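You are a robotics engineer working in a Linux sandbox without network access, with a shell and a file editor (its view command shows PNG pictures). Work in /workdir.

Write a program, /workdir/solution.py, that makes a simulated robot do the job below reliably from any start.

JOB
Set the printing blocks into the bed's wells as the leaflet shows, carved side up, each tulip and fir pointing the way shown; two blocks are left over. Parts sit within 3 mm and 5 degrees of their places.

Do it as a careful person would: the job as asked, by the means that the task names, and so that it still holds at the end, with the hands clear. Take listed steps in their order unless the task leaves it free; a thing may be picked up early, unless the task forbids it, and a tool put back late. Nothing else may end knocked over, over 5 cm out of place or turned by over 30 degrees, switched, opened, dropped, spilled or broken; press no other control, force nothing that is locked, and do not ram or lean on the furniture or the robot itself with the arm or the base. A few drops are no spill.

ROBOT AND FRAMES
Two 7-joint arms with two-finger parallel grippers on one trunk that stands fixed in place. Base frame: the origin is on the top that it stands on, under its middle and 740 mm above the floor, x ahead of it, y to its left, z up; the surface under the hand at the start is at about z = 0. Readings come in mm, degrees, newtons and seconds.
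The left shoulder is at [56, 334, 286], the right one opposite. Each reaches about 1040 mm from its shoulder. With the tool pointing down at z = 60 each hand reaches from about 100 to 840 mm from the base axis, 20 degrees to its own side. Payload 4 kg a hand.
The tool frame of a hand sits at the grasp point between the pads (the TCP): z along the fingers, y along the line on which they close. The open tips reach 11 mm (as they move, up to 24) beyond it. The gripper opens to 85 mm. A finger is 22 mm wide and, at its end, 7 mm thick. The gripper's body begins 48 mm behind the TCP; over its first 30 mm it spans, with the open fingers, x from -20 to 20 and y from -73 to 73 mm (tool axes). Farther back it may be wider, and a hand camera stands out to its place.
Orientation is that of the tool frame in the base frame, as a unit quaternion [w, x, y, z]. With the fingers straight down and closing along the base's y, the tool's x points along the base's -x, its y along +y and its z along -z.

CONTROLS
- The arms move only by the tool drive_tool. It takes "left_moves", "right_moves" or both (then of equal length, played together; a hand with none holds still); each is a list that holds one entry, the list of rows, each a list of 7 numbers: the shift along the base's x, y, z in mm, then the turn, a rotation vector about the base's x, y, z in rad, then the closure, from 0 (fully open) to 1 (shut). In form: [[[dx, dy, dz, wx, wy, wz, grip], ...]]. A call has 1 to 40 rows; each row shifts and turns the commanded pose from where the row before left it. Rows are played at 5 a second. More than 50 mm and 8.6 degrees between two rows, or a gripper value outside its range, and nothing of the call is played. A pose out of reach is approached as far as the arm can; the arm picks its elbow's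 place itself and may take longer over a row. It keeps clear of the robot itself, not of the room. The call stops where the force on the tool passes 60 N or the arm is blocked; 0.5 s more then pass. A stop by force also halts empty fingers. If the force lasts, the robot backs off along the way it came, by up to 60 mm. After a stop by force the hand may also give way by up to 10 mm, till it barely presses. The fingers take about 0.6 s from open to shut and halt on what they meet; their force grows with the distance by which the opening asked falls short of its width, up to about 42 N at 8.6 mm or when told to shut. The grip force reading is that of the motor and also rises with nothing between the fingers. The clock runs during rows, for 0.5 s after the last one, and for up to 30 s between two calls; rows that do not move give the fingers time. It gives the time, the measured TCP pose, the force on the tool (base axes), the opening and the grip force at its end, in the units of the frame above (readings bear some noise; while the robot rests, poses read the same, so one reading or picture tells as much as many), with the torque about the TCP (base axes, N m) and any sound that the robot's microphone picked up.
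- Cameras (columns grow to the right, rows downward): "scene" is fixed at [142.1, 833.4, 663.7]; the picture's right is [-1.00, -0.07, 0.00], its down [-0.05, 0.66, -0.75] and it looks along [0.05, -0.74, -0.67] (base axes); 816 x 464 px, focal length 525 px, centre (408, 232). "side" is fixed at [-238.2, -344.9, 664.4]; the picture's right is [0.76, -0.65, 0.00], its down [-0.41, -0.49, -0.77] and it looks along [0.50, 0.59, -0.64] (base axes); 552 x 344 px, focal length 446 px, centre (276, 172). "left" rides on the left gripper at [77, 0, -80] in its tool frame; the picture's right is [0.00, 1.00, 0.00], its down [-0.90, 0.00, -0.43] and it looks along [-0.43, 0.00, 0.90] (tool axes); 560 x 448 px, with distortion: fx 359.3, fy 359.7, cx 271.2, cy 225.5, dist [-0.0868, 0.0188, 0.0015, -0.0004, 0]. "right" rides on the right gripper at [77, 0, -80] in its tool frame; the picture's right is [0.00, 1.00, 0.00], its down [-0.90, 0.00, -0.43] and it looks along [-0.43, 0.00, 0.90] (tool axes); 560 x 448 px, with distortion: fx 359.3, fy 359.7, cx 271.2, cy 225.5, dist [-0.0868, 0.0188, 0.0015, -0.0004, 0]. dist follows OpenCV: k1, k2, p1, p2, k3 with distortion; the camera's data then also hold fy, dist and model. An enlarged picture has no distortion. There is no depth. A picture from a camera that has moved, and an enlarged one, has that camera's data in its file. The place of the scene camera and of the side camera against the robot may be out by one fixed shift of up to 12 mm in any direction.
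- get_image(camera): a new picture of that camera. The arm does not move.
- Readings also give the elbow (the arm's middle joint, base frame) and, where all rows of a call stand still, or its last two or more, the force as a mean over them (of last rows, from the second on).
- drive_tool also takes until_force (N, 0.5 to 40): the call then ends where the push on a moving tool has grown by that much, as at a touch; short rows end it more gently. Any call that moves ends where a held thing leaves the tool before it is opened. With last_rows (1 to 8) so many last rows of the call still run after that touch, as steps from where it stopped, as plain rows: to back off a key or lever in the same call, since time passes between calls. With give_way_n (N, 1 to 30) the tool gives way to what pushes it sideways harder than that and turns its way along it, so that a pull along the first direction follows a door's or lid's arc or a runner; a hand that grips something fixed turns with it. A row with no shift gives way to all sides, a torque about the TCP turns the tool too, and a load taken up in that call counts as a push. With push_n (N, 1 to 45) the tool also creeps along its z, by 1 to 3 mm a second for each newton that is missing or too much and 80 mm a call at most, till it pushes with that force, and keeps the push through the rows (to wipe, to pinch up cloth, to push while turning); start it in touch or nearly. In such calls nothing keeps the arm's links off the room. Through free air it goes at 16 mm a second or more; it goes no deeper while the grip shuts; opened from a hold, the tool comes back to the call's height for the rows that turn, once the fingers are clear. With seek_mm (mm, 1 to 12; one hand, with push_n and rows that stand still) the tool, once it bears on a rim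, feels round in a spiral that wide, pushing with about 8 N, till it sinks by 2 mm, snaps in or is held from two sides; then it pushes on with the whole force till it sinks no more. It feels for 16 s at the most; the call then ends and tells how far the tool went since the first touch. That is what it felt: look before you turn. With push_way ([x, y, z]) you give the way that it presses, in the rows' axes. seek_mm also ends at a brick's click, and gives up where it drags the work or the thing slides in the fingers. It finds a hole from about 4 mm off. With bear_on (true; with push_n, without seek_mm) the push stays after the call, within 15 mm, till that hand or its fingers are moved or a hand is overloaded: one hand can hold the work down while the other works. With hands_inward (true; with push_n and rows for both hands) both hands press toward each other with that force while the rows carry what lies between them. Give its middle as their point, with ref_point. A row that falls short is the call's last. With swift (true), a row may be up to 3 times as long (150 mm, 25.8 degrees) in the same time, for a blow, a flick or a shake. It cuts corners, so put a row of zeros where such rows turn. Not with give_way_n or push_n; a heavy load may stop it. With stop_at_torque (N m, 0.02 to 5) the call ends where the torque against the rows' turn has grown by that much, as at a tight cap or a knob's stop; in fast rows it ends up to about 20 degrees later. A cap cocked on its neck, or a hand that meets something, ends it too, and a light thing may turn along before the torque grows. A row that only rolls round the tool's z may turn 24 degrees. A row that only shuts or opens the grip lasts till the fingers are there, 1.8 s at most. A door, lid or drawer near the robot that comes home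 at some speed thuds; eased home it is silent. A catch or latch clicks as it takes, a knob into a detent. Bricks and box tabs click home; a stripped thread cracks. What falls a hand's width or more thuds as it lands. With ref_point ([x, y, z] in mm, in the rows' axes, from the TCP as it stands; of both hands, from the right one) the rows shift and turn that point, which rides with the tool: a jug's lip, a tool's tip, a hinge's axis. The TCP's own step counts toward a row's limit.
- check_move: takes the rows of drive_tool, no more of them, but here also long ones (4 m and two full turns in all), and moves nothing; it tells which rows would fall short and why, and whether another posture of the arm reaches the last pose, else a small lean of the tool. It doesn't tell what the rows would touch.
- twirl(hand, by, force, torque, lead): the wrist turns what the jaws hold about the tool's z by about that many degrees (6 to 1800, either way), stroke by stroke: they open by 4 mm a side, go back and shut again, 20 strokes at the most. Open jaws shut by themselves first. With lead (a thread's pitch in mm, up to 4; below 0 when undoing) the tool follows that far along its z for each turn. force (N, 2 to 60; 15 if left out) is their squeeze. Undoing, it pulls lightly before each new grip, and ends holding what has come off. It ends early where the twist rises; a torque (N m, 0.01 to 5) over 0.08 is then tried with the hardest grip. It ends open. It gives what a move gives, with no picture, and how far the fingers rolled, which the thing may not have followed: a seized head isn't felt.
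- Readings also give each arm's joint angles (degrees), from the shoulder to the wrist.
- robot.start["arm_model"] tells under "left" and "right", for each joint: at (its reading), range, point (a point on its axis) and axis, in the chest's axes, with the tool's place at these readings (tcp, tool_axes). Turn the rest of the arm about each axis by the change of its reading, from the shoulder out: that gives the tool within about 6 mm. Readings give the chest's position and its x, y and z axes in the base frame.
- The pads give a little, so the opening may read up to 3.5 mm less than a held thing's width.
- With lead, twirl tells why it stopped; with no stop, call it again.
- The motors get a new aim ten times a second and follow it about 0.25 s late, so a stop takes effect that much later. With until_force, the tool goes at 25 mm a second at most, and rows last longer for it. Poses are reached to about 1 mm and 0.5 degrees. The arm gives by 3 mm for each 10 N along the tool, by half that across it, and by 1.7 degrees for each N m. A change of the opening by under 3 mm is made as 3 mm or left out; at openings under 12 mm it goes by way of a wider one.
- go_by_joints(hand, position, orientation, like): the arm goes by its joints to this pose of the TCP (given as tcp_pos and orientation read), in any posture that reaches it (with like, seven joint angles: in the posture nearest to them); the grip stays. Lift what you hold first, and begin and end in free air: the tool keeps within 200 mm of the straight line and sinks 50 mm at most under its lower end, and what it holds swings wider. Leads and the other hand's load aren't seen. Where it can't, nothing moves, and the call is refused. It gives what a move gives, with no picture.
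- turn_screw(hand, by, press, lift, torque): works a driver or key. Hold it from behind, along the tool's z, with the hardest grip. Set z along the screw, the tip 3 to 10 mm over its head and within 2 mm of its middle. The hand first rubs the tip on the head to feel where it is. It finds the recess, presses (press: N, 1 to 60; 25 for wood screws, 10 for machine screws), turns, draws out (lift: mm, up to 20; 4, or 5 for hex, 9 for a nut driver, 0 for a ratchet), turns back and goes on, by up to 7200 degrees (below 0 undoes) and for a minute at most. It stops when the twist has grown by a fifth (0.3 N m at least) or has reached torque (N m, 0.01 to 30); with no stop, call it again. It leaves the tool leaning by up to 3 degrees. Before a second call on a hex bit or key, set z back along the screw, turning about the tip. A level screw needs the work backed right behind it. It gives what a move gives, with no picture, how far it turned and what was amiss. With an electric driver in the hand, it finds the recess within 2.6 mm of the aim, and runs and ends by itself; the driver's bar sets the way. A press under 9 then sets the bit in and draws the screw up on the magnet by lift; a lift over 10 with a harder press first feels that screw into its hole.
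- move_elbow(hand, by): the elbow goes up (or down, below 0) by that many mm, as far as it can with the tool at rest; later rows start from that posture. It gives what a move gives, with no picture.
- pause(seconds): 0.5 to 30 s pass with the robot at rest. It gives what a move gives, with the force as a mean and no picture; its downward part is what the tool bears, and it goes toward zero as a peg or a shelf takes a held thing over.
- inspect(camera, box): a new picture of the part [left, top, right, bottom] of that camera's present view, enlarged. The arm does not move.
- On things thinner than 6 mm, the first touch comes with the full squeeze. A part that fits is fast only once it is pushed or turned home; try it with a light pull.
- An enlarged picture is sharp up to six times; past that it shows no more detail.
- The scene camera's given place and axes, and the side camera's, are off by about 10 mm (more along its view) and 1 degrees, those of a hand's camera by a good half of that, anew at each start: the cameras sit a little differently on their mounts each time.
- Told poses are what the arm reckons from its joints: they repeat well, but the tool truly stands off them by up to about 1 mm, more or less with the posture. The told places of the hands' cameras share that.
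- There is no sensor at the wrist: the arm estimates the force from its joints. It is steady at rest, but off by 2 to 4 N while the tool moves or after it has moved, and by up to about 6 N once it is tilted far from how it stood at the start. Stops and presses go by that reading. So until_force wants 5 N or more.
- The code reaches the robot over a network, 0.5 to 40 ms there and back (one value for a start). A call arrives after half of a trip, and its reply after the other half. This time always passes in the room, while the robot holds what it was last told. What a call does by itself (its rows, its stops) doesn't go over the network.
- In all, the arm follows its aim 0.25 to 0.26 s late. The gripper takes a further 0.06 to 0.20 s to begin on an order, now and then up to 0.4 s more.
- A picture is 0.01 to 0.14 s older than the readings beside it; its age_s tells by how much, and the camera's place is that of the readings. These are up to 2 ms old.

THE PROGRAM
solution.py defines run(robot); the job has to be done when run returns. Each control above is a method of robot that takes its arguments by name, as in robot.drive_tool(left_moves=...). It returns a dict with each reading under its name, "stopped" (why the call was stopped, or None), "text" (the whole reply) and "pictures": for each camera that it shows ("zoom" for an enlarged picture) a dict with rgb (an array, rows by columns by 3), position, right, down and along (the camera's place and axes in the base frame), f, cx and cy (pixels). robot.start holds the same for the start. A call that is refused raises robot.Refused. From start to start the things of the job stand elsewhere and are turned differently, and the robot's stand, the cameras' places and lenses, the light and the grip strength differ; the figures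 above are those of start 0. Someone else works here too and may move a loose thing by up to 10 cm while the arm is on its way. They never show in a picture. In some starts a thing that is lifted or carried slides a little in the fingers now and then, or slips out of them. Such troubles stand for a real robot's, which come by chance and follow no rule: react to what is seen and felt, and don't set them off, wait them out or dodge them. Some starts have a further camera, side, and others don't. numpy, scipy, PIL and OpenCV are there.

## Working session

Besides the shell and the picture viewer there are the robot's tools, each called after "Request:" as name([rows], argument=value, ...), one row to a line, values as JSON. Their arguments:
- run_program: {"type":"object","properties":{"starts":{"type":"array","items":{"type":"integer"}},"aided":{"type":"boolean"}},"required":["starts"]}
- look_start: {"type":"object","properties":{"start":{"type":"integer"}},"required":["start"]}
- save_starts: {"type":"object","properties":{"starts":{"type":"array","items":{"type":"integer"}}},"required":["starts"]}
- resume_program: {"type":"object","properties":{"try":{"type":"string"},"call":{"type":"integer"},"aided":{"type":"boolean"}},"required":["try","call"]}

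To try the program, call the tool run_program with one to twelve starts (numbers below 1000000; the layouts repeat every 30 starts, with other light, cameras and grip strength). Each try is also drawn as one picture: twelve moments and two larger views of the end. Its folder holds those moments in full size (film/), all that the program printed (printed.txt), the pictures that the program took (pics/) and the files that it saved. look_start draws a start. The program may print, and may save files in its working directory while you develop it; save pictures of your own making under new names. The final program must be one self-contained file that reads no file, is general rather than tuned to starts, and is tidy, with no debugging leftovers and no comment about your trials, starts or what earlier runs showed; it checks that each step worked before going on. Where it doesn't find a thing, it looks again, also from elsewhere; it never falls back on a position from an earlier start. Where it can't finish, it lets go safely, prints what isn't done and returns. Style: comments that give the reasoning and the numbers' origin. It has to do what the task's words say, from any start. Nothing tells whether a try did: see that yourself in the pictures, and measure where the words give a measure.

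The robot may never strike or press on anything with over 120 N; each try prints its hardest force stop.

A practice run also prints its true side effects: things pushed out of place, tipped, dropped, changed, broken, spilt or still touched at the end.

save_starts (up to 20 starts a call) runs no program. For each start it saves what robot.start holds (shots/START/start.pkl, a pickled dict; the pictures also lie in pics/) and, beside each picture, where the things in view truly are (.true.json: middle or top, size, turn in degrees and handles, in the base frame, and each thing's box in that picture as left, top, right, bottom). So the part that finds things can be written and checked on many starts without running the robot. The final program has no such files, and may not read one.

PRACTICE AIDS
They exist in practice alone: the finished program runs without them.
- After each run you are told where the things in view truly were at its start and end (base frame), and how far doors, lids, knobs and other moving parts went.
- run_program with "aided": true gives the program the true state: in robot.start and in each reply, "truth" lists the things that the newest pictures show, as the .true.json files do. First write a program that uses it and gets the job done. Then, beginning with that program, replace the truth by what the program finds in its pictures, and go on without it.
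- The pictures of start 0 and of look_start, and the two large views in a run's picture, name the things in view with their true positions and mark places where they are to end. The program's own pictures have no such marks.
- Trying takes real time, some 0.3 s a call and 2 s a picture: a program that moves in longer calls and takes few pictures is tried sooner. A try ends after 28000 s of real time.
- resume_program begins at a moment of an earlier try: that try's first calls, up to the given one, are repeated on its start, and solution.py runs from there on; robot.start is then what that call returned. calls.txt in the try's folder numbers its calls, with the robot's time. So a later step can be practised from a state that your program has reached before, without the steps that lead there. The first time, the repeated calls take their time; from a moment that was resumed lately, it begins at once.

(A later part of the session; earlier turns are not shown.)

```bash
cd /workdir && cat src/c_arm.py
```

```text
# ---- The robot and what it has to keep clear of ----

# Link lengths from robot.start["arm_model"].
UPPER_ARM, FOREARM, WRIST_TO_TCP = 420.8, 314.3, 309.5
# The elbow's range lets the wrist be 244 to 735 mm from the shoulder; some reserve is kept.
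NEAREST, FARTHEST = 252.0, 724.0
# The joints' ranges, with the third and the fifth kept short of a flip.
JOINT_BOUNDS = np.array([172, 124, 115, 146, 115, 116, 173])
# The fingers' ends lie this far beyond the TCP on a block (measured by touch), and are this wide.
FINGER_TIP, FINGER_WIDTH = 22.3, 22.0
# The hand as balls (x, y, z, radius) in the tool frame. The first rows are fingers and load.
HAND = np.array([
    (0, 0, 14, 20), (0, 28, 9, 14), (0, -28, 9, 14), (0, 32, -15, 17), (0, -32, -15, 17),
    (0, 42, -45, 24), (0, -42, -45, 24), (0, 30, -75, 28), (0, -30, -75, 28),  # linkage
    (0, 0, -100, 40), (0, 0, -135, 42), (0, 0, -180, 40), (0, 0, -225, 46), (0, 0, -268, 52),
    (0, 0, -310, 55),  # gripper body and wrist
    (80, 0, -97, 22), (55, 24, -151, 33), (55, -24, -151, 33), (-42, 0, -97, 24),  # camera, boxes
], float)
FINGER_BALLS = 5
SQUEEZE = 18.0  # by so much a ball may stand out from the part that it covers
# Balls along the forearm and the upper arm, as shares of the way from the elbow.
FOREARM_BALLS, UPPER_ARM_BALLS = np.linspace(0, 0.8, 5), np.linspace(0.15, 0.75, 5)
RADII = np.concatenate([HAND[:, 3], [62, 55, 50, 48, 48], np.full(5, 52)])
# Rods (start, end, radius): the foot, plate, pole and head of the mast between the arms.
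MAST = [((0, 0, 0), (0, 0, 40), 50), ((-82, 0, 90), (42, 0, 90), 34),
        ((0, 0, 100), (-165, 0, 880), 17), ((-200, 0, 920), (-150, 0, 920), 70)]
# The tool pointing straight down with its camera toward +x.
DOWN = np.diag([1.0, -1.0, -1.0])
# Largest row, a little under the limits of drive_tool (mm, degrees).
ROW_SHIFT, ROW_TURN = 44.0, 7.6
# Routes are planned in states: azimuth and radius of the wrist about the shoulder, height of the
# TCP, spin of the camera from outward, lean and roll. A straight line between two states keeps the
# wrist in reach and the last joint off its stop, which lies at a spin of 180 degrees.
STATE_RANGE = (-160, 200, 70, -155, -35, 0), (160, 700, 480, 155, 30, 0)
STATE_ROW = np.array([6, ROW_SHIFT, ROW_SHIFT, 9, ROW_TURN, ROW_TURN])  # about one row of each


class Dropped(Trouble):
    """The block has left the fingers."""


def from_rods(points, rods):
    """Distance of points from the nearest rod's surface."""
    gaps = []
    for start, end, radius in rods:
        offset, line = points - start, np.subtract(end, start)
        share = np.clip(offset @ line / (line @ line), 0, 1)
        gaps.append(norm(offset - share[..., None] * line) - radius)
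    return np.min(gaps, axis=0)


def from_balls(balls, others):
    """Least gap between each arm posture in `balls` and any posture in `others`."""
    others, radii = others.reshape(-1, 3), np.resize(RADII, others.size // 3)
    squares = np.sum(balls ** 2, axis=-1)[..., None] + np.sum(others ** 2, axis=-1) - 2 * balls @ others.T
    return ((np.sqrt(np.maximum(squares, 0)) - radii).min(axis=-1) - RADII).min(axis=-1)


class Room:
    """The bed, the leaflet and the wall, as far as they are known."""

    def __init__(self):
        self.bed = self.leaflet = None
        self.margin = 45.0  # the fixed cameras place the leaflet only to about 35 mm

    def from_leaflet(self, points):
        """Distance from the wedge of the sheet and its prop; never more than the true one."""
        x, y, z = np.moveaxis(carry(inverse(self.leaflet), points), -1, 0)
        sin, cos = np.sin(np.radians(SHEET_SLANT)), np.cos(np.radians(SHEET_SLANT))
        side_view = np.maximum.reduce([z * cos - x * sin, -x, x - LEAFLET_DEPTH, z - SHEET_LENGTH * sin])
        beyond_end = abs(y) - SHEET_HALF
        return np.where((side_view > 0) & (beyond_end > 0), np.hypot(side_view, beyond_end),
                        np.maximum(side_view, beyond_end))

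    def gaps(self, balls):
        """For each ball of an arm: the room left sideways, and above what lies on the table."""
        depth = carry(inverse(self.bed), balls)[..., 0]
        # Along the wall stand cops and ledgers, up to 150 mm high.
        back = np.maximum(WALL - 110 - depth, balls[..., 2] - 170)
        around = np.minimum.reduce([self.from_leaflet(balls) - self.margin, WALL - depth, back])
        floor = MOTIF_TOP + WELL_FLOOR * over_bed(self.bed, balls, RADII)
        return around - RADII, balls[..., 2] - RADII - floor - 4


def paced(poses, stride=1.0):
    """Rows (shift, turn) that follow a chain of poses, speeding up and slowing down gently."""
    rotations = Rotation.from_matrix(poses[:, :3, :3])
    turns = np.degrees((rotations[1:] * rotations[:-1].inv()).magnitude())
    needs = np.maximum(norm(np.diff(poses[:, :3, 3], axis=0)) / ROW_SHIFT, turns / ROW_TURN) / stride
    clock = np.cumsum([0, *(needs + 1e-6)])
    count = int(np.ceil(clock[-1])) + 2
    speed = np.minimum(np.minimum(np.arange(count), np.arange(count)[::-1]) + 1, 3)
    ticks = np.minimum(np.cumsum([0, *speed]) * clock[-1] / speed.sum(), clock[-1])
    places = np.column_stack([np.interp(ticks, clock, values) for values in poses[:, :3, 3].T])
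    turned = Slerp(clock, rotations)(ticks)
    return np.column_stack([np.diff(places, axis=0), (turned[1:] * turned[:-1].inv()).as_rotvec()])


def rows_between(states, others):
    return norm((states[:, None] - others) / STATE_ROW)


def along_trail(trail, count):
    """So many evenly spread states along a chain of straight lines."""
    clock = np.cumsum([0, *norm(np.diff(trail, axis=0) / STATE_ROW) + 1e-9])
    return np.column_stack([np.interp(np.linspace(0, clock[-1], count), clock, values) for values in trail.T])


def tips_of(tree):
    return np.array([trail[-1] for trail in tree])


def grow(tree, aims, free):
    """Add to a tree (a list of trails) a free step of up to eight rows toward each aim."""
    nearest = rows_between(aims, tips_of(tree)).argmin(axis=1)
    starts = tips_of(tree)[nearest]
    steps = (aims - starts) / np.maximum(norm((aims - starts) / STATE_ROW) / 8, 1)[:, None]
    lines = starts[:, None] + np.linspace(0.1, 1, 10)[:, None] * steps[:, None]
    reached = free(lines).cumprod(axis=1).sum(axis=1)
    tree += [np.vstack([tree[index], line[count - 1]]) for index, line, count in zip(nearest, lines, reached) if count]


def straightened(trail, free):
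    """A trail with its corners cut as far as is free, from both ends in turn."""
    for _ in range(4):
        knots = np.vstack([trail[:1], np.stack([(trail[:-1] + trail[1:]) / 2, trail[1:]], axis=1).reshape(-1, 6)])
        kept = [0]
        while kept[-1] < len(knots) - 1:
            clear = free(np.linspace(knots[kept[-1]], knots[kept[-1] + 1:], 30, axis=1)).all(axis=1)
            kept.append(kept[-1] + 1 + np.flatnonzero(clear).max(initial=0))
        trail = knots[kept[::-1]]
    return trail


class Arm:
    """One arm: its reach, its routes, its gripper and its camera."""

    def __init__(self, robot, name, readings, room):
        self.robot, self.name, self.readings, self.room = robot, name, readings, room
        self.other = None
        self.model = {key: np.array(value) for key, value in robot.start["arm_model"][name].items()}
        self.chest = frame(np.transpose(robot.start["chest axes"]), robot.start["chest position"])
        foot, shoulder = carry(self.chest, self.model["point"][:2])
        self.shoulder = np.array([*foot[:2], shoulder[2]])
        self.column = [(self.shoulder * [1, 1, 0], self.shoulder, 46),
                       (self.shoulder - [0, 0, 25], self.shoulder + [0, 0, 15], 62)]
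        # The camera's told place on the tool, and the correction that calibration finds for it.
        self.eye = inverse(self.pose) @ View(robot.start["pictures"][name]).told
        self.mount = np.eye(4)
        self.bed = None  # as this arm reckons it: the two differ by up to 2 mm
        self.closure, self.loaded = 0.0, False
        self.dice = np.random.default_rng(0)

    def reading(self, key):
        return self.readings[f"{self.name}_{key}"]

    @property
    def pose(self):
        rotation = Rotation.from_quat(np.roll(self.reading("orientation"), -1))
        return frame(rotation.as_matrix(), self.reading("tcp_pos"))

    # -- The arm with its elbow on top --

    def states_of(self, poses):
        wrist = carry(poses, [(0, 0, -WRIST_TO_TCP)])[:, 0] - self.shoulder
        heading, lean, roll = Rotation.from_matrix(poses[:, :3, :3] @ DOWN).as_euler("ZYX", degrees=True).T
        return np.column_stack([bearing(wrist), norm(wrist[:, :2]), poses[:, 2, 3],
                                wrap(heading - bearing(wrist)), lean, roll])

    def poses_of(self, states):
        azimuth, radius, height, spin, lean, roll = states.T
        rotations = turn("ZYX", np.column_stack([azimuth + spin, lean, roll])) @ DOWN
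        outward = np.column_stack([np.cos(np.radians(azimuth)), np.sin(np.radians(azimuth))])
        places = self.shoulder[:2] + radius[:, None] * outward + WRIST_TO_TCP * rotations[:, :2, 2]
        return frame(rotations, np.column_stack([places, height]))

    def wrist_and_elbow(self, poses):
        wrist = carry(poses, [(0, 0, -WRIST_TO_TCP)])[:, 0]
        span, line = norm(wrist - self.shoulder)[:, None], unit(wrist - self.shoulder)
        along = (UPPER_ARM ** 2 - FOREARM ** 2 + span ** 2) / (2 * span)
        up = unit([0, 0, 1] - line * line[:, 2:])
        return wrist, self.shoulder + along * line + np.sqrt(np.maximum(UPPER_ARM ** 2 - along ** 2, 0)) * up

    def balls(self, poses, elbows=None):
        wrist, highest = self.wrist_and_elbow(poses)
        elbow = (highest if elbows is None else np.asarray(elbows))[:, None]
        return np.concatenate([carry(poses, HAND[:, :3]),
                               elbow + FOREARM_BALLS[:, None] * (wrist[:, None] - elbow),
                               elbow + UPPER_ARM_BALLS[:, None] * (self.shoulder - elbow)], axis=1)

    def hinge(self, poses):
        """The axis about which the wrist bends, times the sine of that bend."""
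        wrist, elbow = self.wrist_and_elbow(poses)
        return np.cross(unit(wrist - elbow), poses[:, :3, 2])

    def present_balls(self):
        return self.balls(self.pose[None], [self.reading("elbow")])

    def slack(self, poses, working=False):
        """For each pose, the room (mm or degrees) left to each limit of the arm and of the room.

        While `working`, the fingers may be down among the blocks.
        """
        around, above = self.room.gaps(self.balls(poses))
        wrist, elbow = self.wrist_and_elbow(poses)
        span, outward = norm(wrist - self.shoulder), unit((wrist - self.shoulder) * [1, 1, 0])
        bend = np.degrees(np.arccos(np.clip(np.sum(unit(wrist - elbow) * poses[:, :3, 2], axis=1), -1, 1)))
        # Two joints line up, and the arm may flip over, where the upper arm stands upright and
        # where the wrist straightens. So the one has to lean forward and the other to bend inward.
        forward = np.sum((elbow - self.shoulder) * outward, axis=1)
        inward = np.degrees(np.sum(self.hinge(poses) * np.cross([0, 0, 1], outward), axis=1))
        return np.column_stack([around.min(axis=1), above[:, FINGER_BALLS * working:].min(axis=1), span - NEAREST,
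                                FARTHEST - span, 110 - bend, forward - 50, inward - 5, 165 - abs(bearing(outward))])

    def ease(self, poses, elbows=None):
        """For each pose, the room left to the robot's trunk and to the last joint's stop.

        The robot guards these limits itself, and the balls are too large by up to SQUEEZE, so
        going under zero by that much is worth a question to check_move.
        """
        balls = self.balls(poses, elbows)
        trunk = from_rods(balls, MAST + self.other.column) - RADII - 6
        own = from_rods(balls[:, :len(HAND)], self.column) - HAND[:, 3] - 6
        return np.min([trunk.min(axis=1), own.min(axis=1), 1.5 * (158 - abs(self.states_of(poses)[:, 3]))], axis=0)

    def comfort(self, poses, working=False):
        """Zero for poses that are plainly free, up to SQUEEZE below for doubtful ones, else -inf."""
        twist = bearing(-np.einsum("nij,ni->nj", poses[:, :3, 1::-1], self.hinge(poses)))  # of the last joint
        ease = np.minimum(np.minimum(self.ease(poses), 1.5 * (158 - abs(twist))), 0)
        return np.where((self.slack(poses, working).min(axis=1) > 0) & (ease > -SQUEEZE), ease, -np.inf)

    def effort(self, starts, goals):
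        """About how many rows lie between poses."""
        one, other = self.states_of(starts), self.states_of(goals)
        heading = abs(other[:, 0] + other[:, 3] - one[:, 0] - one[:, 3])
        return np.maximum(norm(goals[:, :3, 3] - starts[:, :3, 3]) / ROW_SHIFT, heading / ROW_TURN)

    def free_test(self, ends, wary):
        """A test that passes states with room to all limits, and to the other arm if `wary`.

        Near an end that lacks some room, a state may lack as much.
        """
        def margins(states):
            poses = self.poses_of(states)
            columns = [self.slack(poses), self.ease(poses)]
            if wary:
                columns.append(from_balls(self.balls(poses), self.other.present_balls()) - 25)
            if self.loaded:
                # A block is carried low and over the table, where it comes to no harm if it slips.
                columns += [200 - states[:, 2], carry(inverse(self.room.bed), poses[:, :3, 3])[:, 0] - TABLE_BACK]
            return np.column_stack(columns)

        def free(states):
            flat = states.reshape(-1, 6)
            least = (np.clip(2 - rows_between(flat, ends) / 6, 0, 1)[..., None] * lacking).min(axis=1)
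            return np.all(margins(flat) >= least - 2, axis=1).reshape(states.shape[:-1])

        lacking = np.minimum(margins(ends), 0)
        return free

    def aims(self, tree):
        """Random states, half of them close to the tree, for it to find its way out of tight places."""
        near = self.dice.choice(tips_of(tree), 20) + 3 * STATE_ROW * self.dice.normal(size=(20, 6))
        return np.vstack([np.clip(near, *STATE_RANGE), self.dice.uniform(*STATE_RANGE, size=(20, 6))])

    def route(self, goal, wary, direct=True):
        """A chain of free poses to a goal, or None. Trees grow from both ends till they meet."""
        ends = self.states_of(np.array([self.pose, goal]))
        free = self.free_test(ends, wary)
        if direct and free(along_trail(ends, 50)).all():
            return self.poses_of(along_trail(ends, 50))
        trees = [ends[:1]], [ends[1:]]
        for count in range(30):
            one, other = trees[count % 2], trees[1 - count % 2]
            grow(one, self.aims(one), free)
            grow(other, tips_of(one[-30:]), free)
            lengths = [np.array([norm(np.diff(trail, axis=0) / STATE_ROW).sum() for trail in tree]) for tree in trees]
            totals = np.where(rows_between(*map(tips_of, trees)) < 0.3, np.add.outer(*lengths), np.inf)
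            if np.isfinite(totals.min()):
                first, second = np.unravel_index(totals.argmin(), totals.shape)
                trail = np.vstack([trees[0][first], trees[1][second][::-1]])
                return self.poses_of(along_trail(straightened(trail, free) if direct else trail, 70))
        return None

    # -- The arm as it will really move --

    def kinematics(self, joints):
        """The tool's pose, and a point on each joint's axis with its direction."""
        link, points, axes = self.chest, [], []
        for angle, point, axis in zip(joints - self.model["at"], self.model["point"], self.model["axis"]):
            points.append(carry(link, point))
            axes.append(link[:3, :3] @ axis)
            rotation = cv2.Rodrigues(np.radians(angle) * unit(axis))[0]
            link = link @ frame(rotation, point - rotation @ point)
        return link @ frame(self.model["tool_axes"].T, self.model["tcp"]), np.array(points), np.array(axes)

    def foresee(self, poses):
        """The arm's balls along a chain of poses, and for how many poses all is well.

        drive_tool turns the joints by the least that it can (metres against radians), which swings
        the elbow aside by up to a third of the hand's spin: toward the wall, it may be.
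        """
        joints, track, elbows = np.array(self.reading("joint angles"), float), [], []
        for pose in poses:
            for _ in range(2):
                tool, points, axes = self.kinematics(joints)
                jacobian = np.vstack([np.cross(axes, tool[:3, 3] - points).T / 1000, axes.T])
                error = [*(pose[:3, 3] - tool[:3, 3]) / 1000, *cv2.Rodrigues(pose[:3, :3] @ tool[:3, :3].T)[0][:, 0]]
                joints = joints + np.degrees(jacobian.T @ np.linalg.solve(jacobian @ jacobian.T + 1e-5 * np.eye(6), error))
            track.append(joints)
            elbows.append(points[3])
        balls = self.balls(poses, elbows)
        margins = np.column_stack([self.room.gaps(balls)[0][:, len(HAND):].min(axis=1) - 10,
                                   self.ease(poses, elbows) + SQUEEZE, JOINT_BOUNDS - np.abs(track)])
        well = np.all(margins >= np.minimum(margins[0] - 2, 0), axis=1)
        return balls, len(poses) if well.all() else int(well.argmin())

    # -- Moves --

    def call(self, control, **arguments):
        reply = getattr(self.robot, control)(**arguments)
        self.readings.update(reply)
        if self.loaded and self.reading("gripper_width") < 30:
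            self.loaded = False
            raise Dropped("the block slipped out of the fingers")
        return reply

    def moves(self, rows):
        return {f"{self.name}_moves": [[[*map(float, row), float(self.closure)] for row in rows]]}

    def allows(self, poses):
        """Ask the robot, which knows its own limits best, whether it can follow these poses."""
        chain = np.array([self.pose, *poses])
        rows = paced(chain, max(1.0, len(paced(chain)) / 36))
        try:
            return "fall short" not in self.robot.check_move(**self.moves(rows))["text"]
        except self.robot.Refused:
            return False

    def follow(self, poses, **options):
        """Drive from the measured pose through poses; False if a stop ended the move."""
        rows = paced(np.array([self.pose, *poses]))
        for part in np.array_split(rows, -(-len(rows) // 40)):
            if self.call("drive_tool", **self.moves(part), **options)["stopped"]:
                return False
        return True

    def is_at(self, goal):
        return norm(goal[:3, 3] - self.pose[:3, 3]) < 6 and angle_between(goal, self.pose) < 3

    def travel(self, goal, then=(), yielding=False):
        """Go to a pose through free air, so that the poses `then` can follow.

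        The other arm makes way, unless this one is `yielding` to it. Where the elbow would swing
        too far, the way is taken in legs, with the elbow lifted between them.
        """
        wary, refusals = yielding, 0
        for attempt in range(8):
            self.lift_elbow(15 if attempt else 35)
            route = self.route(goal, wary, direct=refusals < 2)
            if route is None or refusals > 3:
                break
            chain = np.array([*route, *then])
            balls, count = self.foresee(chain)
            if count < len(chain):
                if not attempt and self.swivel() > 15:
                    continue
                chain = route = route[:min(count, len(route)) * 3 // 4 + 1]
                if self.effort(route[:1], route[-1:])[0] < 2:
                    refusals += not self.untangle()
                    continue
            if not (yielding or self.other.make_way(balls[len(chain) - 1::-3])):
                wary, refusals = True, refusals + 1 + wary
            elif not self.allows(chain):
                refusals += 1
            elif not (self.follow(route) and self.is_at(route[-1])):
                raise Trouble(f"the {self.name} arm did not arrive")
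            elif self.is_at(goal):
                return
        raise Trouble(f"the {self.name} arm found no way")

    def make_way(self, swept):
        """Park clear of the postures that the other arm is about to take; False if there's no place."""
        if from_balls(self.present_balls(), swept)[0] > 30:
            return True
        tree = [self.states_of(self.pose[None])]
        free = self.free_test(tree[0], True)
        for _ in range(12):
            grow(tree, self.aims(tree), free)
        parks = self.poses_of(tips_of(tree))
        gaps = from_balls(self.balls(parks), swept)
        room = np.minimum(self.room.gaps(self.balls(parks))[0].min(axis=1), self.ease(parks))
        # Away from the bed is best, as the other arm keeps coming back to it.
        merit = (np.minimum(gaps, 200) + 0.25 * np.minimum(norm(parks[:, :2, 3] - self.room.bed[:2, 3]), 550)
                 + np.minimum(room, 60) - 3 * self.effort(self.pose[None], parks))
        for index in [index for index in np.argsort(-merit) if gaps[index] > 45][:12:4]:
            with suppress(Trouble):
                self.travel(parks[index], yielding=True)
            if from_balls(self.present_balls(), swept)[0] > 30:
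                return True
        return False

    def swivel(self):
        """By how many degrees the elbow has swung aside from the top."""
        (wrist,), (highest,) = self.wrist_and_elbow(self.pose[None])
        line = unit(wrist - self.shoulder)
        one, other = (unit(np.cross(line, elbow - self.shoulder)) for elbow in (highest, self.reading("elbow")))
        return np.degrees(np.arccos(np.clip(one @ other, -1, 1)))

    def lift_elbow(self, tolerance):
        """Lift the elbow if it has swung aside by more than so many degrees."""
        rise = self.wrist_and_elbow(self.pose[None])[1][0, 2] - self.reading("elbow")[2]
        if self.swivel() > tolerance and rise > 6:
            with suppress(self.robot.Refused):
                self.call("move_elbow", hand=self.name, by=float(rise + 10))

    def untangle(self):
        """Bring back the plain posture if the shoulder or the wrist has flipped; True if it did."""
        joints = self.reading("joint angles")
        if max(abs(joints[2]), abs(joints[4])) < 100:
            return False
        # The joints swing the hand wide, so this is done high up and far from the trunk.
        azimuth, _, _, spin, _, _ = self.states_of(self.pose[None])[0]
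        turns = np.clip(azimuth + np.arange(-60, 61, 15), -120, 120)
        places = self.poses_of(np.array([(angle, 430, 220, np.clip(spin, -90, 90), 0, 0) for angle in turns]))
        balls = self.balls(places)
        place = places[np.minimum(self.room.gaps(balls)[0].min(axis=1), self.ease(places)).argmax()]
        route = self.route(place, True)
        if route is not None and self.allows(route):
            self.follow(route)
        azimuth, _, height, spin, _, _ = self.states_of(self.pose[None])[0]
        way = self.model["axis"][0, 2]  # the two arms count these joints in opposite senses
        if height > 150:
            with suppress(self.robot.Refused):
                self.call("go_by_joints", hand=self.name, position=self.reading("tcp_pos"),
                          orientation=self.reading("orientation"),
                          like=[float(way * azimuth), 20.0, 0.0, 100.0, 0.0, 60.0, float(way * spin)])
                return True
        return False

    def open_to(self, opening):
        self.closure, self.loaded = 1 - opening / 85, False
        self.call("drive_tool", **self.moves(np.zeros((1, 6))))

    def grip(self):
        """Shut the fingers; True if they hold a block (its width may read 3.5 mm short)."""
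        self.open_to(0)
        self.loaded = 33 < self.reading("gripper_width") < 41
        return self.loaded

    # -- Camera --

    def look(self):
        return View(self.robot.get_image(camera=self.name)["pictures"][self.name], self.mount)

    def zoom(self, view, points):
        """An enlarged picture of the part of the present view that holds these points."""
        pixels = np.clip(view.pixels(points), 0, view.size)
        box = [int(value) for value in (*pixels.min(axis=0), *pixels.max(axis=0))]
        return View(self.robot.inspect(camera=self.name, box=box)["pictures"]["zoom"], self.mount)

    def tool_in(self, view):
        """The tool's pose at the moment of a picture."""
        return view.told @ inverse(self.eye)

    def in_sight(self, eyes, points):
        """Where neither the robot's trunk nor the leaflet stands between eyes and points."""
        rays = np.array([eyes + share * (points - eyes) for share in np.linspace(0, 0.9, 12)])
        trunk = from_rods(rays, MAST + self.column + self.other.column)
        return np.minimum(trunk, self.room.from_leaflet(rays)).min(axis=0) > 8

    def viewpoints(self, point, distance):
        """Free tool poses that show a point a little above the middle, where no finger hides it."""
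        rotations = turn("ZY", list(product(range(0, 360, 15), (-55, -40, -25, -12, 0, 12)))) @ DOWN
        aim = carry(self.eye, distance * unit(np.array([0, -0.15, 1])))
        poses = frame(rotations, point - rotations @ aim)
        return poses[(self.comfort(poses) == 0) & self.in_sight((poses @ self.eye)[:, :3, 3], point)]
```

```bash
cd /workdir && cat src/d_plan.py src/dev.py
```

```text
# ---- Grasps ----

HOVER = 70.0  # backed off this far along the fingers, the camera has the block in mid-picture
CARRY = 56.0  # a carried block's bottom passes 18 mm over seated blocks, and has little way to fall
# Fingertips over the block's bottom: for a well they have to clear the bed's top, 8 mm up.
HIGH_GRIP, LOW_GRIP = 11.0, 5.0
# A negative lean lifts the camera. Leaning the other way it sees a held block too flatly to
# measure it for a well, but that is the way to reach in beside the arm's own base.
# The leans beyond -45 are for a block that has fallen on its side.
WELL_LEANS = (0, -15, -25, -35, 12)
ALL_LEANS = (0, -8, -15, -25, -35, -45, -55, -65, -75, 8, 15, 25, 33, 39)
INSET = 6.0  # the middle of the touching part of a pad, from its end
# Seated blocks stand 18 mm apart, which leaves room for a finger at the narrow opening only.
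WIDE, NARROW = 56.0, 46.0

# `hold` is the tool's pose in the block's frame, `target` the pose that the block is to get, and
# `well` is None for a move to a free spot.
Plan = namedtuple("Plan", "cost arm block hold opening target well")


@dataclass(eq=False)
class Block:
    kind: str
    pose: np.ndarray
    views: list  # that the pose rests on

    @property
    def seen_from(self):
        """The camera's distance; the nearer, the better the pose."""
        return norm(self.views[-1].pose[:3, 3] - self.pose[:3, 3])


def backed(poses, by):
    return poses @ level(0, 0, -by)


def lifted(tools, block):
    """The tool's poses with a block, now at this pose, raised to carrying height."""
    return raised(tools, max(CARRY - carry(block, BLOCK_CORNERS)[..., 2].min(), 30))


def holds(leans, tips=(HIGH_GRIP,), shifts=(0,)):
    """Tool poses that pinch a block from each side, with the fingers' corner at the heights `tips`
    and the pads so far from the middle of the faces."""
    sides, leans, tips, shifts = np.array(list(product((0, 90, 180, 270), leans, tips, shifts)), float).T
    rotations = turn("ZY", np.column_stack([sides, leans])) @ DOWN
    height = tips + INSET * np.cos(np.radians(leans)) + FINGER_WIDTH / 2 * abs(np.sin(np.radians(leans)))
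    pinch = np.column_stack([shifts * np.cos(np.radians(sides)), shifts * np.sin(np.radians(sides)), height])
    return frame(rotations, pinch - (FINGER_TIP - INSET) * rotations[:, :, 2])


def side_and_lean(hold):
    side = 90 * round(bearing(hold[:3, 1]) / 90) + 90
    fingers = turn("z", -side) @ hold[:3, 2]
    return side, np.degrees(np.arctan2(-fingers[0], -fingers[2]))


def pinched(hold):
    """A hold after the shutting pads have centred the block and squared it up."""
    side, lean = side_and_lean(hold)
    return level(0, 0, 0, side) @ frame(turn("y", lean) @ DOWN, turn("z", -side) @ hold[:3, 3] * [1, 0, 1])


def set_down(places, hold):
    """The block's poses as it is let go at these level places.

    The hand can't lean by over 45 degrees there, but a block that stands on an edge drops back
    onto its bottom from up to 57.
    """
    side, lean = side_and_lean(hold)
    rotation = turn("ZYZ", (side, max(-45 - lean, 0), -side))
    lowest = (BLOCK_CORNERS @ rotation.T)[:, 2].min()
    return places @ frame(rotation, [0, 0, -lowest] - rotation @ [0, 0, MOTIF_TOP / 2] * [1, 1, 0])


def strain(arm, tools, block):
    """The cost of working at these tool poses, on a block that lies at this pose; inf if barred."""
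    return -4 * np.min([arm.comfort(tools, working=True), arm.comfort(backed(tools, HOVER)),
                        arm.comfort(lifted(tools, block))], axis=0)


@lru_cache(None)
def finger_points(opening):
    """Points on and in both fingers, which are 7 mm thick at the end and 15 mm at 30 mm from it."""
    x, share, back, side = np.array(list(product(np.linspace(-11, 11, 6), (0, 0.5, 1), range(0, 45, 5), (-1, 1)))).T
    return np.column_stack([x, side * (opening / 2 + share * (7 + 0.27 * back)), FINGER_TIP - back])


def fingers_fit(tools, opening, bed, blocks):
    """At which tool poses the open fingers keep 2 mm from the table, the bed and these blocks."""
    points = carry(tools, finger_points(opening))
    free = points[..., 2] > 2 + BED_TOP * over_bed(bed, points, 3)
    for block in blocks:
        if norm(tools[:, :2, 3] - block[:2, 3]).min() < 110:
            local = carry(inverse(block), points)
            free &= (abs(local[..., :2]).max(axis=-1) > BLOCK_HALF + 2) | (local[..., 2] > MOTIF_TOP + 2)
    return free.all(axis=1)


def turned_like(pose, model):
    """The pose of a fourfold block, turned by quarters to be most like another."""
    return pose @ level(0, 0, 0, 90 * round(yaw_of(inverse(pose) @ model) / 90))


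# ======== development harness ========
import pickle, time as _time
np.set_printoptions(precision=1, suppress=True, linewidth=200)
_DROP = 0.0; _rng = np.random.default_rng(); _HELD = []
_LOG = []; _OUT = open("dev.txt", "w"); _T0 = _time.time(); _J = {"drops": 0}
def _say(*a):
    print("%6.1f" % _J.get("clock", 0), *a, file=_OUT, flush=True)
def _six(p):
    return np.array([*p[:3, 3], *Rotation.from_matrix(p[:3, :3]).as_rotvec(degrees=True)])
def _xyz(p):
    return "(%.1f %.1f %.1f y%.1f t%.1f)" % (*p[:3, 3], yaw_of(p), tilt_of(p))
class _Robot:
    def __init__(s, r): s.r = r; s.start = r.start; s.Refused = r.Refused; s.n = 0; s.pics = 0
    def __getattr__(s, name):
        f = getattr(s.r, name)
        def g(**k):
            s.n += 1
            if _DROP and name == "drive_tool":
                h = "left" if "left_moves" in k else "right"; arm = [a for a in _J["job"].arms if a.name == h][0]; rows = k[h + "_moves"][0]
                if arm.loaded and len(rows) > 5 and len(k) == 1 and _J["drops"] < 24 and _rng.random() < _DROP:
                    path = arm.pose[:3, 3] + np.cumsum(np.array(rows)[:, :3], axis=0)
                    ok = np.flatnonzero(over_bed(arm.room.bed, path, 25))
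                    if len(ok) > 1:
                        cut = max(1, _rng.choice(ok) - 2); _J["drops"] += 1
                        f(**{h + "_moves": [rows[:cut] + [[*r[:6], 0.3] for r in (rows[cut:] + [[0.0] * 7] * 3)[:4]]]})
                        f(**{h + "_moves": [[[0, 0, 25, 0, 0, 0, 0.3]] * 2]})
                        k = {h + "_moves": [[[0, 0, 0, 0, 0, 0, 1]]]}; _say("INJECTED DROP")
            try: r = f(**k)
            except s.Refused as e:
                _say("REFUSED", name, str(e)[:200]); raise
            _J["clock"] = r.get("clock", _J.get("clock", 0))
            if name in ("get_image", "inspect"):
                s.pics += 1; _J["pic"] = len(_LOG)
                _LOG.append(dict(n=s.n, cam=k["camera"], pic=list(r["pictures"].values())[0], truth=r.get("truth")))
                _say("  #%d pic%d" % (s.n, len(_LOG) - 1), k["camera"])
            elif name == "check_move":
                if "fall short" in r["text"]: _say("  #%d CHECK" % s.n, r["text"][r["text"].find("(row"):][:200].replace("\n", " "))
            else:
                h = k.get("hand") or ("left" if "left_moves" in k else "right")
                opt = {a: b for a, b in k.items() if "moves" not in a and a not in ("position", "orientation", "hand", "by", "push_way", "like")}
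                _say("  #%d" % s.n, name[:5], h, len(k.get(h + "_moves", [[]])[0]), opt or "", np.array(r[h + "_tcp_pos"]), "q", np.round(r[h + "_joint angles"]).astype(int),
                     "F", np.round(r[h + "_ft_force"]).astype(int), "w", r[h + "_gripper_width"], ("STOP " + str(r["stopped"])[11:80]) if r["stopped"] else "",
                     r.get("the %s tool went since the first touch" % h, ""))
            return r
        return g
def _wrap(owner, name, show):
    f = getattr(owner, name) if not isinstance(owner, dict) else owner[name]
    def g(*a, **k):
        try: r = f(*a, **k)
        except Trouble as e:
            _say(name, "TROUBLE", e); raise
        t = show(r, *a, **k)
        if t: _say(name, t)
        return r
    if isinstance(owner, dict): owner[name] = g
    else: setattr(owner, name, g)
def _plan(p, job, well):
    if p is None: return "well %d: none" % well
    return "well %d %s cost %.0f %s from %s to %s st %s open %d" % (well, p.block.kind, p.cost, p.arm.name, _xyz(p.block.pose), _xyz(p.target), p.arm.states_of((p.block.pose @ p.hold)[None])[0].round(), p.opening)
_wrap(Job, "plan_for", _plan)
_wrap(Job, "calibrate", lambda r, job, arm: "%s bed %s mount %s" % (arm.name, _xyz(arm.bed), np.round(_six(arm.mount), 2).tolist()))
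_wrap(Job, "read_leaflet", lambda r, job, v: "%s %s" % (_xyz(job.room.leaflet), " ".join(k[0] + str(y) for k, y in job.pattern)))
_wrap(Job, "notice", lambda r, job, *a: "%s | known %d hints %s" % (" ".join(b.kind[0] + _xyz(b.pose) for b in r), len(job.blocks), [(k[0], *p[:2].round().astype(int).tolist()) for k, p in job.hints]))
_wrap(Job, "look_at", lambda r, job, p, d, *a: "%s d%d" % (p, d))
_wrap(Job, "measure_held", lambda r, job, arm, view, kind, hold: _HELD.append((_J["pic"], kind, hold, r)) or "change %s share %.2f" % (_six(hold @ inverse(r)), _J["fit"][0]))
_wrap(Job, "sits_in", lambda r, job, view, well, bed: "%d %s share %.2f err %s" % (well, r, _J["fit"][0], _six(inverse(job.seat(well, bed)) @ _J["fit"][1])))
_wrap(Job, "set_in", lambda *a: None); _wrap(Job, "take", lambda r, *a: "None" if r is None else None)
_wrap(Arm, "travel", lambda *a, **k: None)
_wrap(Arm, "foresee", lambda r, arm, poses: None if r[1] == len(poses) else "%s %d of %d" % (arm.name, r[1], len(poses)))
_wrap(globals(), "fit_block", lambda r, *a, **k: _J.update(fit=r))
_wrap(globals(), "fit_bed", lambda r, views, bed, *a, **k: "count %d moved %s" % (r[2], _xyz(inverse(bed) @ r[0])))
_wrap(globals(), "find_bed", lambda r, *a, **k: _xyz(r))
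_wrap(globals(), "find_leaflet", lambda r, *a, **k: _xyz(r))
_run = run
_init = Job.__init__
def _keep(s, robot): _init(s, robot); _J["job"] = s
Job.__init__ = _keep
def run(robot):
    r = _Robot(robot)
    try: _run(r)
    except BaseException:
        import traceback; _say(traceback.format_exc()); raise
    finally:
        job = _J["job"]
        pickle.dump(dict(log=_LOG, held=_HELD, mounts={a.name: a.mount for a in job.arms}, beds={a.name: a.bed for a in job.arms}, eyes={a.name: a.eye for a in job.arms}, leaflet=job.room.leaflet), open("log.pkl", "wb"))
        print("sim %.0f s, real %.0f s, calls %d, pics %d" % (_J.get("clock", 0), _time.time() - _T0, r.n, r.pics))
```

```bash
cd /workdir && sed -n 1,290p src/e_job.py
```

```text
# ---- The job ----

# The table within the arms' reach, in cells.
CELL = 15.0
CELLS = lattice(np.arange(-300, 900, CELL), np.arange(-900, 901, CELL))
# Calibration views: the point of the bed looked at, and the spin and lean wished for. Spins part
# the camera's shift from the bed's; different points and leans part its turn from the bed's.
CALIBRATION = [((30, 65), -75, -5), ((-30, 65), 0, -25), ((-30, -65), 0, 0), ((30, -65), 75, -20)]
# Rows that take a block once round a circle of 1.5 mm and twist it to and fro by 1.5 degrees.
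ROCKING = np.diff([np.zeros(6), *([1.5 * np.cos(a), 1.5 * np.sin(a), 0, 0, 0, np.radians(1.5) * np.sin(2.5 * a)]
                                  for a in np.linspace(0, 2 * np.pi, 11)), np.zeros(6)], axis=0)


class Job:
    def __init__(self, robot):
        self.robot = robot
        self.room = Room()
        readings = dict(robot.start)
        self.arms = [Arm(robot, name, readings, self.room) for name in ("left", "right")]
        self.arms[0].other, self.arms[1].other = self.arms[::-1]
        self.active = self.arms[0]
        self.pattern = []   # each well's (kind, yaw)
        self.filled = set()
        self.blocks = []    # loose blocks that have been measured
        self.hints = []     # (kind, point) of motifs that haven't
        self.looks = []     # (point, eye) of the looks taken in search of blocks
        self.failed = []    # (arm, tool pose) of grasps that came to nothing
        self.mishaps = []   # points round which a block may have been left tilted
        self.bare = np.zeros(CELLS.shape[:2], bool)
        self.seen = np.zeros(CELLS.shape[:2], bool)

    # -- Looking round --

    def fixed_views(self):
        return [View(self.robot.get_image(camera=name)["pictures"][name])
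                for name in ("scene", "side") if name in self.robot.start["pictures"]]

    def view_from(self, choices):
        """Take a picture from the cheapest of (cost, arm, pose) that can be reached."""
        for _, arm, pose in sorted(choices, key=lambda choice: choice[0])[:9:2]:
            with suppress(Trouble):
                arm.closure = 0.0
                arm.travel(pose)
                self.active = arm
                return arm.look()
        raise Trouble("no place to look from can be reached")

    def look_at(self, point, distance, lean=-25.0, heading=None):
        """A hand picture of a point, from another side than earlier looks at that place."""
        earlier = [eye for place, eye in self.looks if norm(place - point) < 50]
        choices = []
        for arm in self.arms:
            poses = arm.viewpoints(point, distance)
            if len(poses):
                cost = (self.detour(arm, poses) + 0.4 * abs(arm.states_of(poses)[:, 4] - lean)
                        + sum(np.maximum(160 - norm(poses[:, :3, 3] - eye), 0) for eye in earlier))
                if heading is not None:
                    cost += abs(wrap(yaw_of(poses) - heading))
                choices += [(value, arm, pose) for value, pose in zip(cost, poses)]
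        try:
            return self.view_from(choices)
        finally:
            self.looks.append((point, self.active.pose[:3, 3]))

    def detour(self, arm, poses):
        """The rows to each pose, with some for the other arm to make way."""
        return arm.effort(arm.pose[None], poses) + 10 * (arm is not self.active)

    def survey(self):
        """Find the bed and the leaflet, calibrate both hand cameras and read the pattern."""
        views = [View(picture) for picture in self.robot.start["pictures"].values()]
        for attempt in range(3):
            # The bed stands ahead of the robot; behind it is only floor of much the same brown.
            self.room.bed = with_brass_ahead(views, find_bed(views, (500, 0), 500, 6, np.arange(-90, 90, 4)))
            self.room.leaflet = find_leaflet(views, self.room.bed)
            try:
                arms = sorted(self.arms, key=lambda arm: apart(arm.pose, self.room.bed))
                close_ups = [(arm, view) for arm in arms for view in self.calibrate(arm)]
                break
            except Trouble:
                if attempt == 2:
                    raise
                views = self.fixed_views() + [arm.look() for arm in self.arms]
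        self.read_leaflet([view for _, view in close_ups])
        for arm, view in close_ups:
            self.notice(arm, view)

    def calibrate(self, arm):
        """Fit the camera's mount, and the bed as this arm reckons it, to four views of the wells."""
        views = []
        way = 1 if arm.states_of(arm.pose[None])[0, 3] < 0 else -1
        for aim, spin, lean in CALIBRATION[::way]:
            poses = arm.viewpoints(carry(self.room.bed, (*aim, BED_TOP)), 270)
            if len(poses):
                cost = abs(arm.states_of(poses)[:, 3:5] - [spin, lean]) @ [1, 2]
                views.append(self.view_from([(value, arm, pose) for value, pose in zip(cost, poses)]))
        if len(views) < 3:
            raise Trouble(f"the {arm.name} hand can't get to see the bed")
        guesses = (with_brass_ahead(views, find_wells(view, self.room.bed)) for view in views)
        for guess in guesses:
            for view in views:
                view.pose = view.told
            arm.bed, arm.mount, count = fit_bed(views, guess, (6, 6, 2, 5, 5, 5, 1, 1, 1), (12, 8, 5, 3, 2))
            # A view shows up to 336 rim points; a fit that is off by a rim's width gets under 130.
            if count > 170 * len(views):
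                self.room.bed = arm.bed
                return views
        arm.mount = np.eye(4)
        raise Trouble("the bed was not found")

    def read_leaflet(self, views):
        for lean, distance in ((5, 260), (-5, 330), (12, 220), (0, 400)):
            self.room.leaflet = find_leaflet(views, self.room.bed)
            panel = carry(sheet_of(self.room.leaflet), (*PANEL, 0))
            with suppress(Trouble, self.robot.Refused):
                views = views + [self.look_at(panel, distance, lean, yaw_of(self.room.leaflet) + 180)]
                self.room.leaflet = find_leaflet(views, self.room.bed)
                self.pattern = read_panel(self.active.zoom(views[-1], panel_grid(self.room.leaflet).reshape(-1, 3)),
                                          self.room.leaflet)
                if self.pattern:
                    self.room.margin = 15.0
                    self.notice(self.active, views[-1])
                    return
        raise Trouble("the leaflet could not be read")

    # -- Keeping track of the blocks --

    def seat(self, well, bed=None):
        """The pose that a well's block is to have."""
        bed = self.room.bed if bed is None else bed
        return bed @ level(*WELLS[well], WELL_FLOOR, self.pattern[well][1])

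    def seated(self):
        return [self.seat(well) for well in self.filled]

    def motifs_in(self, view):
        """(kind, pixel, point) of what may be a loose block's motif: not print, floor or seated."""
        for kind, pixel, area in motif_blobs(view):
            point = view.on_plane(pixel, MOTIF_TOP)
            if point is None:
                continue
            reach = point - view.pose[:3, 3]
            if self.room.from_leaflet(point - np.linspace(0, 1, 60)[:, None] * reach).min() < 3:
                continue
            size = area * norm(reach) ** 3 / -reach[2] / view.focal.prod()  # motifs have 250 to 700 mm2
            raised_point = view.on_plane(pixel, WELL_FLOOR + MOTIF_TOP)
            if (100 < size < 1600 and view.sample(view.masks["wood"], PATCH + point).mean() > 0.08
                    and not any(self.pattern[well][0] == kind and norm(self.seat(well)[:2, 3] - raised_point[:2]) < 22
                                for well in self.filled)):
                yield kind, pixel, point

    def identify(self, view, kind, pixel):
        """The pose of the block that a motif is on, or None.

        It stands on the table, in a well or on the bed's top, unless a fall has left it tilted.
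        """
        fits = [(0.0, None)]
        for base in (0.0, WELL_FLOOR, BED_TOP):
            middle = view.on_plane(pixel, base + MOTIF_MIDDLE)
            if over_bed(self.room.bed, middle, 10) == (base > 0):
                guess, score = match_block(view, kind, frame(position=middle))
                if score > 0.7:
                    fits.append(fit_block([view], kind, guess, LYING))
        share, pose = max(fits, key=lambda fit: fit[0])
        middle = view.on_plane(pixel, 35)
        if share < 0.94 and any(norm(middle - place) < 160 for place in self.mishaps) and norm(middle - view.pose[:3, 3]) < 400:
            tilted_share, tilted_pose = match_tilted(view, kind, middle)
            if tilted_share > max(share + 0.06, 0.75):
                return tilted_pose
        # A whole block gets over 0.8; print and half-hidden motifs stay under 0.5.
        return pose if share > 0.65 else None

    def notice(self, arm, view):
        """Bring blocks, hints and the map of bare table up to date; returns the blocks measured."""
        eye = view.pose[:3, 3]

        def shown_as(name, points):
            # The fingers, as grey as the table, fill the picture's lowest third.
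            plain = (view.pixels(points)[..., 1] < 0.65 * view.size[1]) & (norm(points - eye) < 600)
            return plain & (view.sample(view.masks[name], points) > 0.9)

        open_view = arm.in_sight(eye, CELLS)
        self.bare |= shown_as("table", CELLS) & open_view
        self.seen |= self.bare | shown_as("brown", CELLS) & open_view
        face = lattice((-8, 0, 8), (-8, 0, 8), BODY_TOP)
        self.blocks = [block for block in self.blocks if not (
            shown_as("table", carry(block.pose, face)).all() and arm.in_sight(eye, block.pose[:3, 3]))]
        measured = []
        for kind, pixel, point in self.motifs_in(view):
            pose = self.identify(view, kind, pixel) if norm(point - eye) < 560 else None
            if pose is None:
                self.hints.append((kind, point))
                continue
            block = Block(kind, pose, [view])
            same = [old for old in self.blocks if norm(old.pose[:3, 3] - pose[:3, 3]) < 24]
            if not any(old.kind == kind and old.seen_from < 0.7 * block.seen_from and apart(old.pose, pose) < 5
                       for old in same):
                self.blocks = [old for old in self.blocks if old not in same] + [block]
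                measured.append(block)
        self.sift_hints()
        return measured

    def sift_hints(self):
        """Drop the hints that a measured block explains, or that three looks have not cleared up."""
        self.hints = [(kind, point) for kind, point in self.hints if kind in dict(self.pattern)
                      and not any(block.kind == kind and norm(block.pose[:2, 3] - point[:2]) < 40 for block in self.blocks)
                      and sum(norm(place - point) < 50 for place, _ in self.looks) < 3]

    def open_cells(self, margin):
        """The cells that are this far from the bed, the leaflet, the robot and every known block."""
        trunk = MAST + self.arms[0].column + self.arms[1].column
        free = ~over_bed(self.room.bed, CELLS, margin) & (self.room.from_leaflet(CELLS) > margin)
        free &= from_rods(CELLS + [0, 0, 40], trunk) > margin
        for block in self.blocks:
            free &= norm(CELLS[..., :2] - block.pose[:2, 3]) > margin + 30
        return free & (carry(inverse(self.room.bed), CELLS)[..., 0] < WALL - 110)

    def search(self, kind):
        """One look for a block: where a motif was glimpsed, else where no camera has seen the table."""
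        if not any(hint[0] == kind for hint in self.hints):
            self.hints += [(found, point) for view in self.fixed_views() for found, _, point in self.motifs_in(view)
                           if not over_bed(self.room.bed, point, 20) and min(
                               norm(point - arm.shoulder) for arm in self.arms) < 900]
            self.sift_hints()
        points = [point for found, point in self.hints if found == kind]
        if points:
            point = min(points, key=lambda p: norm(p - self.active.pose[:3, 3]))
            self.hints = [hint for hint in self.hints if norm(hint[1] - point) > 50]
        else:
            unknown = self.open_cells(10) & ~self.seen
            for place, _ in self.looks:
                unknown &= norm(CELLS - place) > 70
            unknown = cv2.erode(unknown.astype(np.float32), np.ones((2, 2), np.uint8))  # room for a block
            # The blocks are strewn round the bed, most of them within 300 mm.
            promise = unknown * cv2.GaussianBlur(unknown, (0, 0), 4) * np.exp(-norm(CELLS - self.room.bed[:3, 3]) / 120)
            if promise.max() < 1e-3:
                raise Trouble(f"no {kind} block was found")
            point = CELLS[np.unravel_index(promise.argmax(), promise.shape)]
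        again = any(norm(place - point) < 50 for place, _ in self.looks)
        with suppress(Trouble):
            view = self.look_at(point, 210 if again else 340)
            self.notice(self.active, view)

    # -- Planning --

    def obstacles(self, block):
        return self.seated() + [other.pose for other in self.blocks if other is not block]

    def grasps(self, block, choice):
        """(cost, arm, hold, opening) for each of these holds that an arm can take on a block."""
        tools = block.pose @ choice
        wide, narrow = (fingers_fit(tools, opening, self.room.bed, self.obstacles(block)) for opening in (WIDE, NARROW))
        off_centre = np.maximum(norm(carry(tools, [(0, 0, FINGER_TIP - INSET)])[:, 0] - middle_of(block.pose)) - 5, 0)
        hovers = backed(tools, HOVER)
        for arm in self.arms:
            hidden = ~arm.in_sight((hovers @ arm.eye)[:, :3, 3], carry(block.pose, (0, 0, MOTIF_TOP)))
            cost = (self.detour(arm, hovers) + strain(arm, tools, block.pose)
                    + 0.3 * abs(arm.states_of(tools)[:, 4:]).sum(axis=1) + off_centre + 8 * ~wide + 80 * hidden)
            for failed in (pose for other, pose in self.failed if other is arm):
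                # A marker far out on the hand tells apart places, sides and leans alike.
                cost += 100 * (norm(carry(tools, [(100, 0, -200)])[:, 0] - carry(failed, (100, 0, -200))) < 25)
            for index in np.flatnonzero(narrow & np.isfinite(cost)):
                yield cost[index], arm, choice[index], WIDE if wide[index] else NARROW

    def direct_plans(self, block, well):
        """The ways to take a block to a well in one grasp."""
        turns = (0, 90, 180, 270) if block.kind in FOURFOLD else (0,)
        for cost, arm, hold, opening in self.grasps(block, holds(WELL_LEANS)):
            targets = np.array([self.seat(well, arm.bed) @ level(0, 0, 0, yaw) for yaw in turns])
            total = cost + arm.effort((block.pose @ hold)[None], targets @ hold) + strain(arm, targets @ hold, targets)
            if np.isfinite(total.min()):
                yield Plan(total.min(), arm, block, hold, opening, targets[total.argmin()], well)

    def free_spots(self, start, end):
        """Middles of bare patches of table, those nearest to the way between two poses first."""
        patches = cv2.erode(self.bare.astype(np.uint8), np.ones((5, 5), np.uint8)) > 0
        spots = CELLS[::2, ::2][(patches & self.open_cells(50))[::2, ::2]]
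        return spots[np.argsort(norm(spots - start[:3, 3]) + 1.3 * norm(spots - end[:3, 3]))]

    def relay_plans(self, block, well=None):
        """The ways to move a block to a free spot, from which one grasp takes it to the well if given."""
        firsts = sorted(self.grasps(block, holds(ALL_LEANS, (LOW_GRIP, HIGH_GRIP), (0, -8, 8))),
                        key=lambda grasp: grasp[0])[:8]
        seconds = []
        for arm in self.arms if well is not None else ():
            seat, choice = self.seat(well, arm.bed), holds(WELL_LEANS)
            seconds += [(arm, hold, seat @ hold) for hold in choice[strain(arm, seat @ choice, seat) == 0]]
        for spot in self.free_spots(block.pose, self.room.bed)[:250] if firsts else ():
            targets = np.array([level(*spot, yaw) for yaw in range(0, 360, 30)])
            totals = np.array([cost + arm.effort((block.pose @ hold)[None], set_down(targets, hold) @ hold)
```

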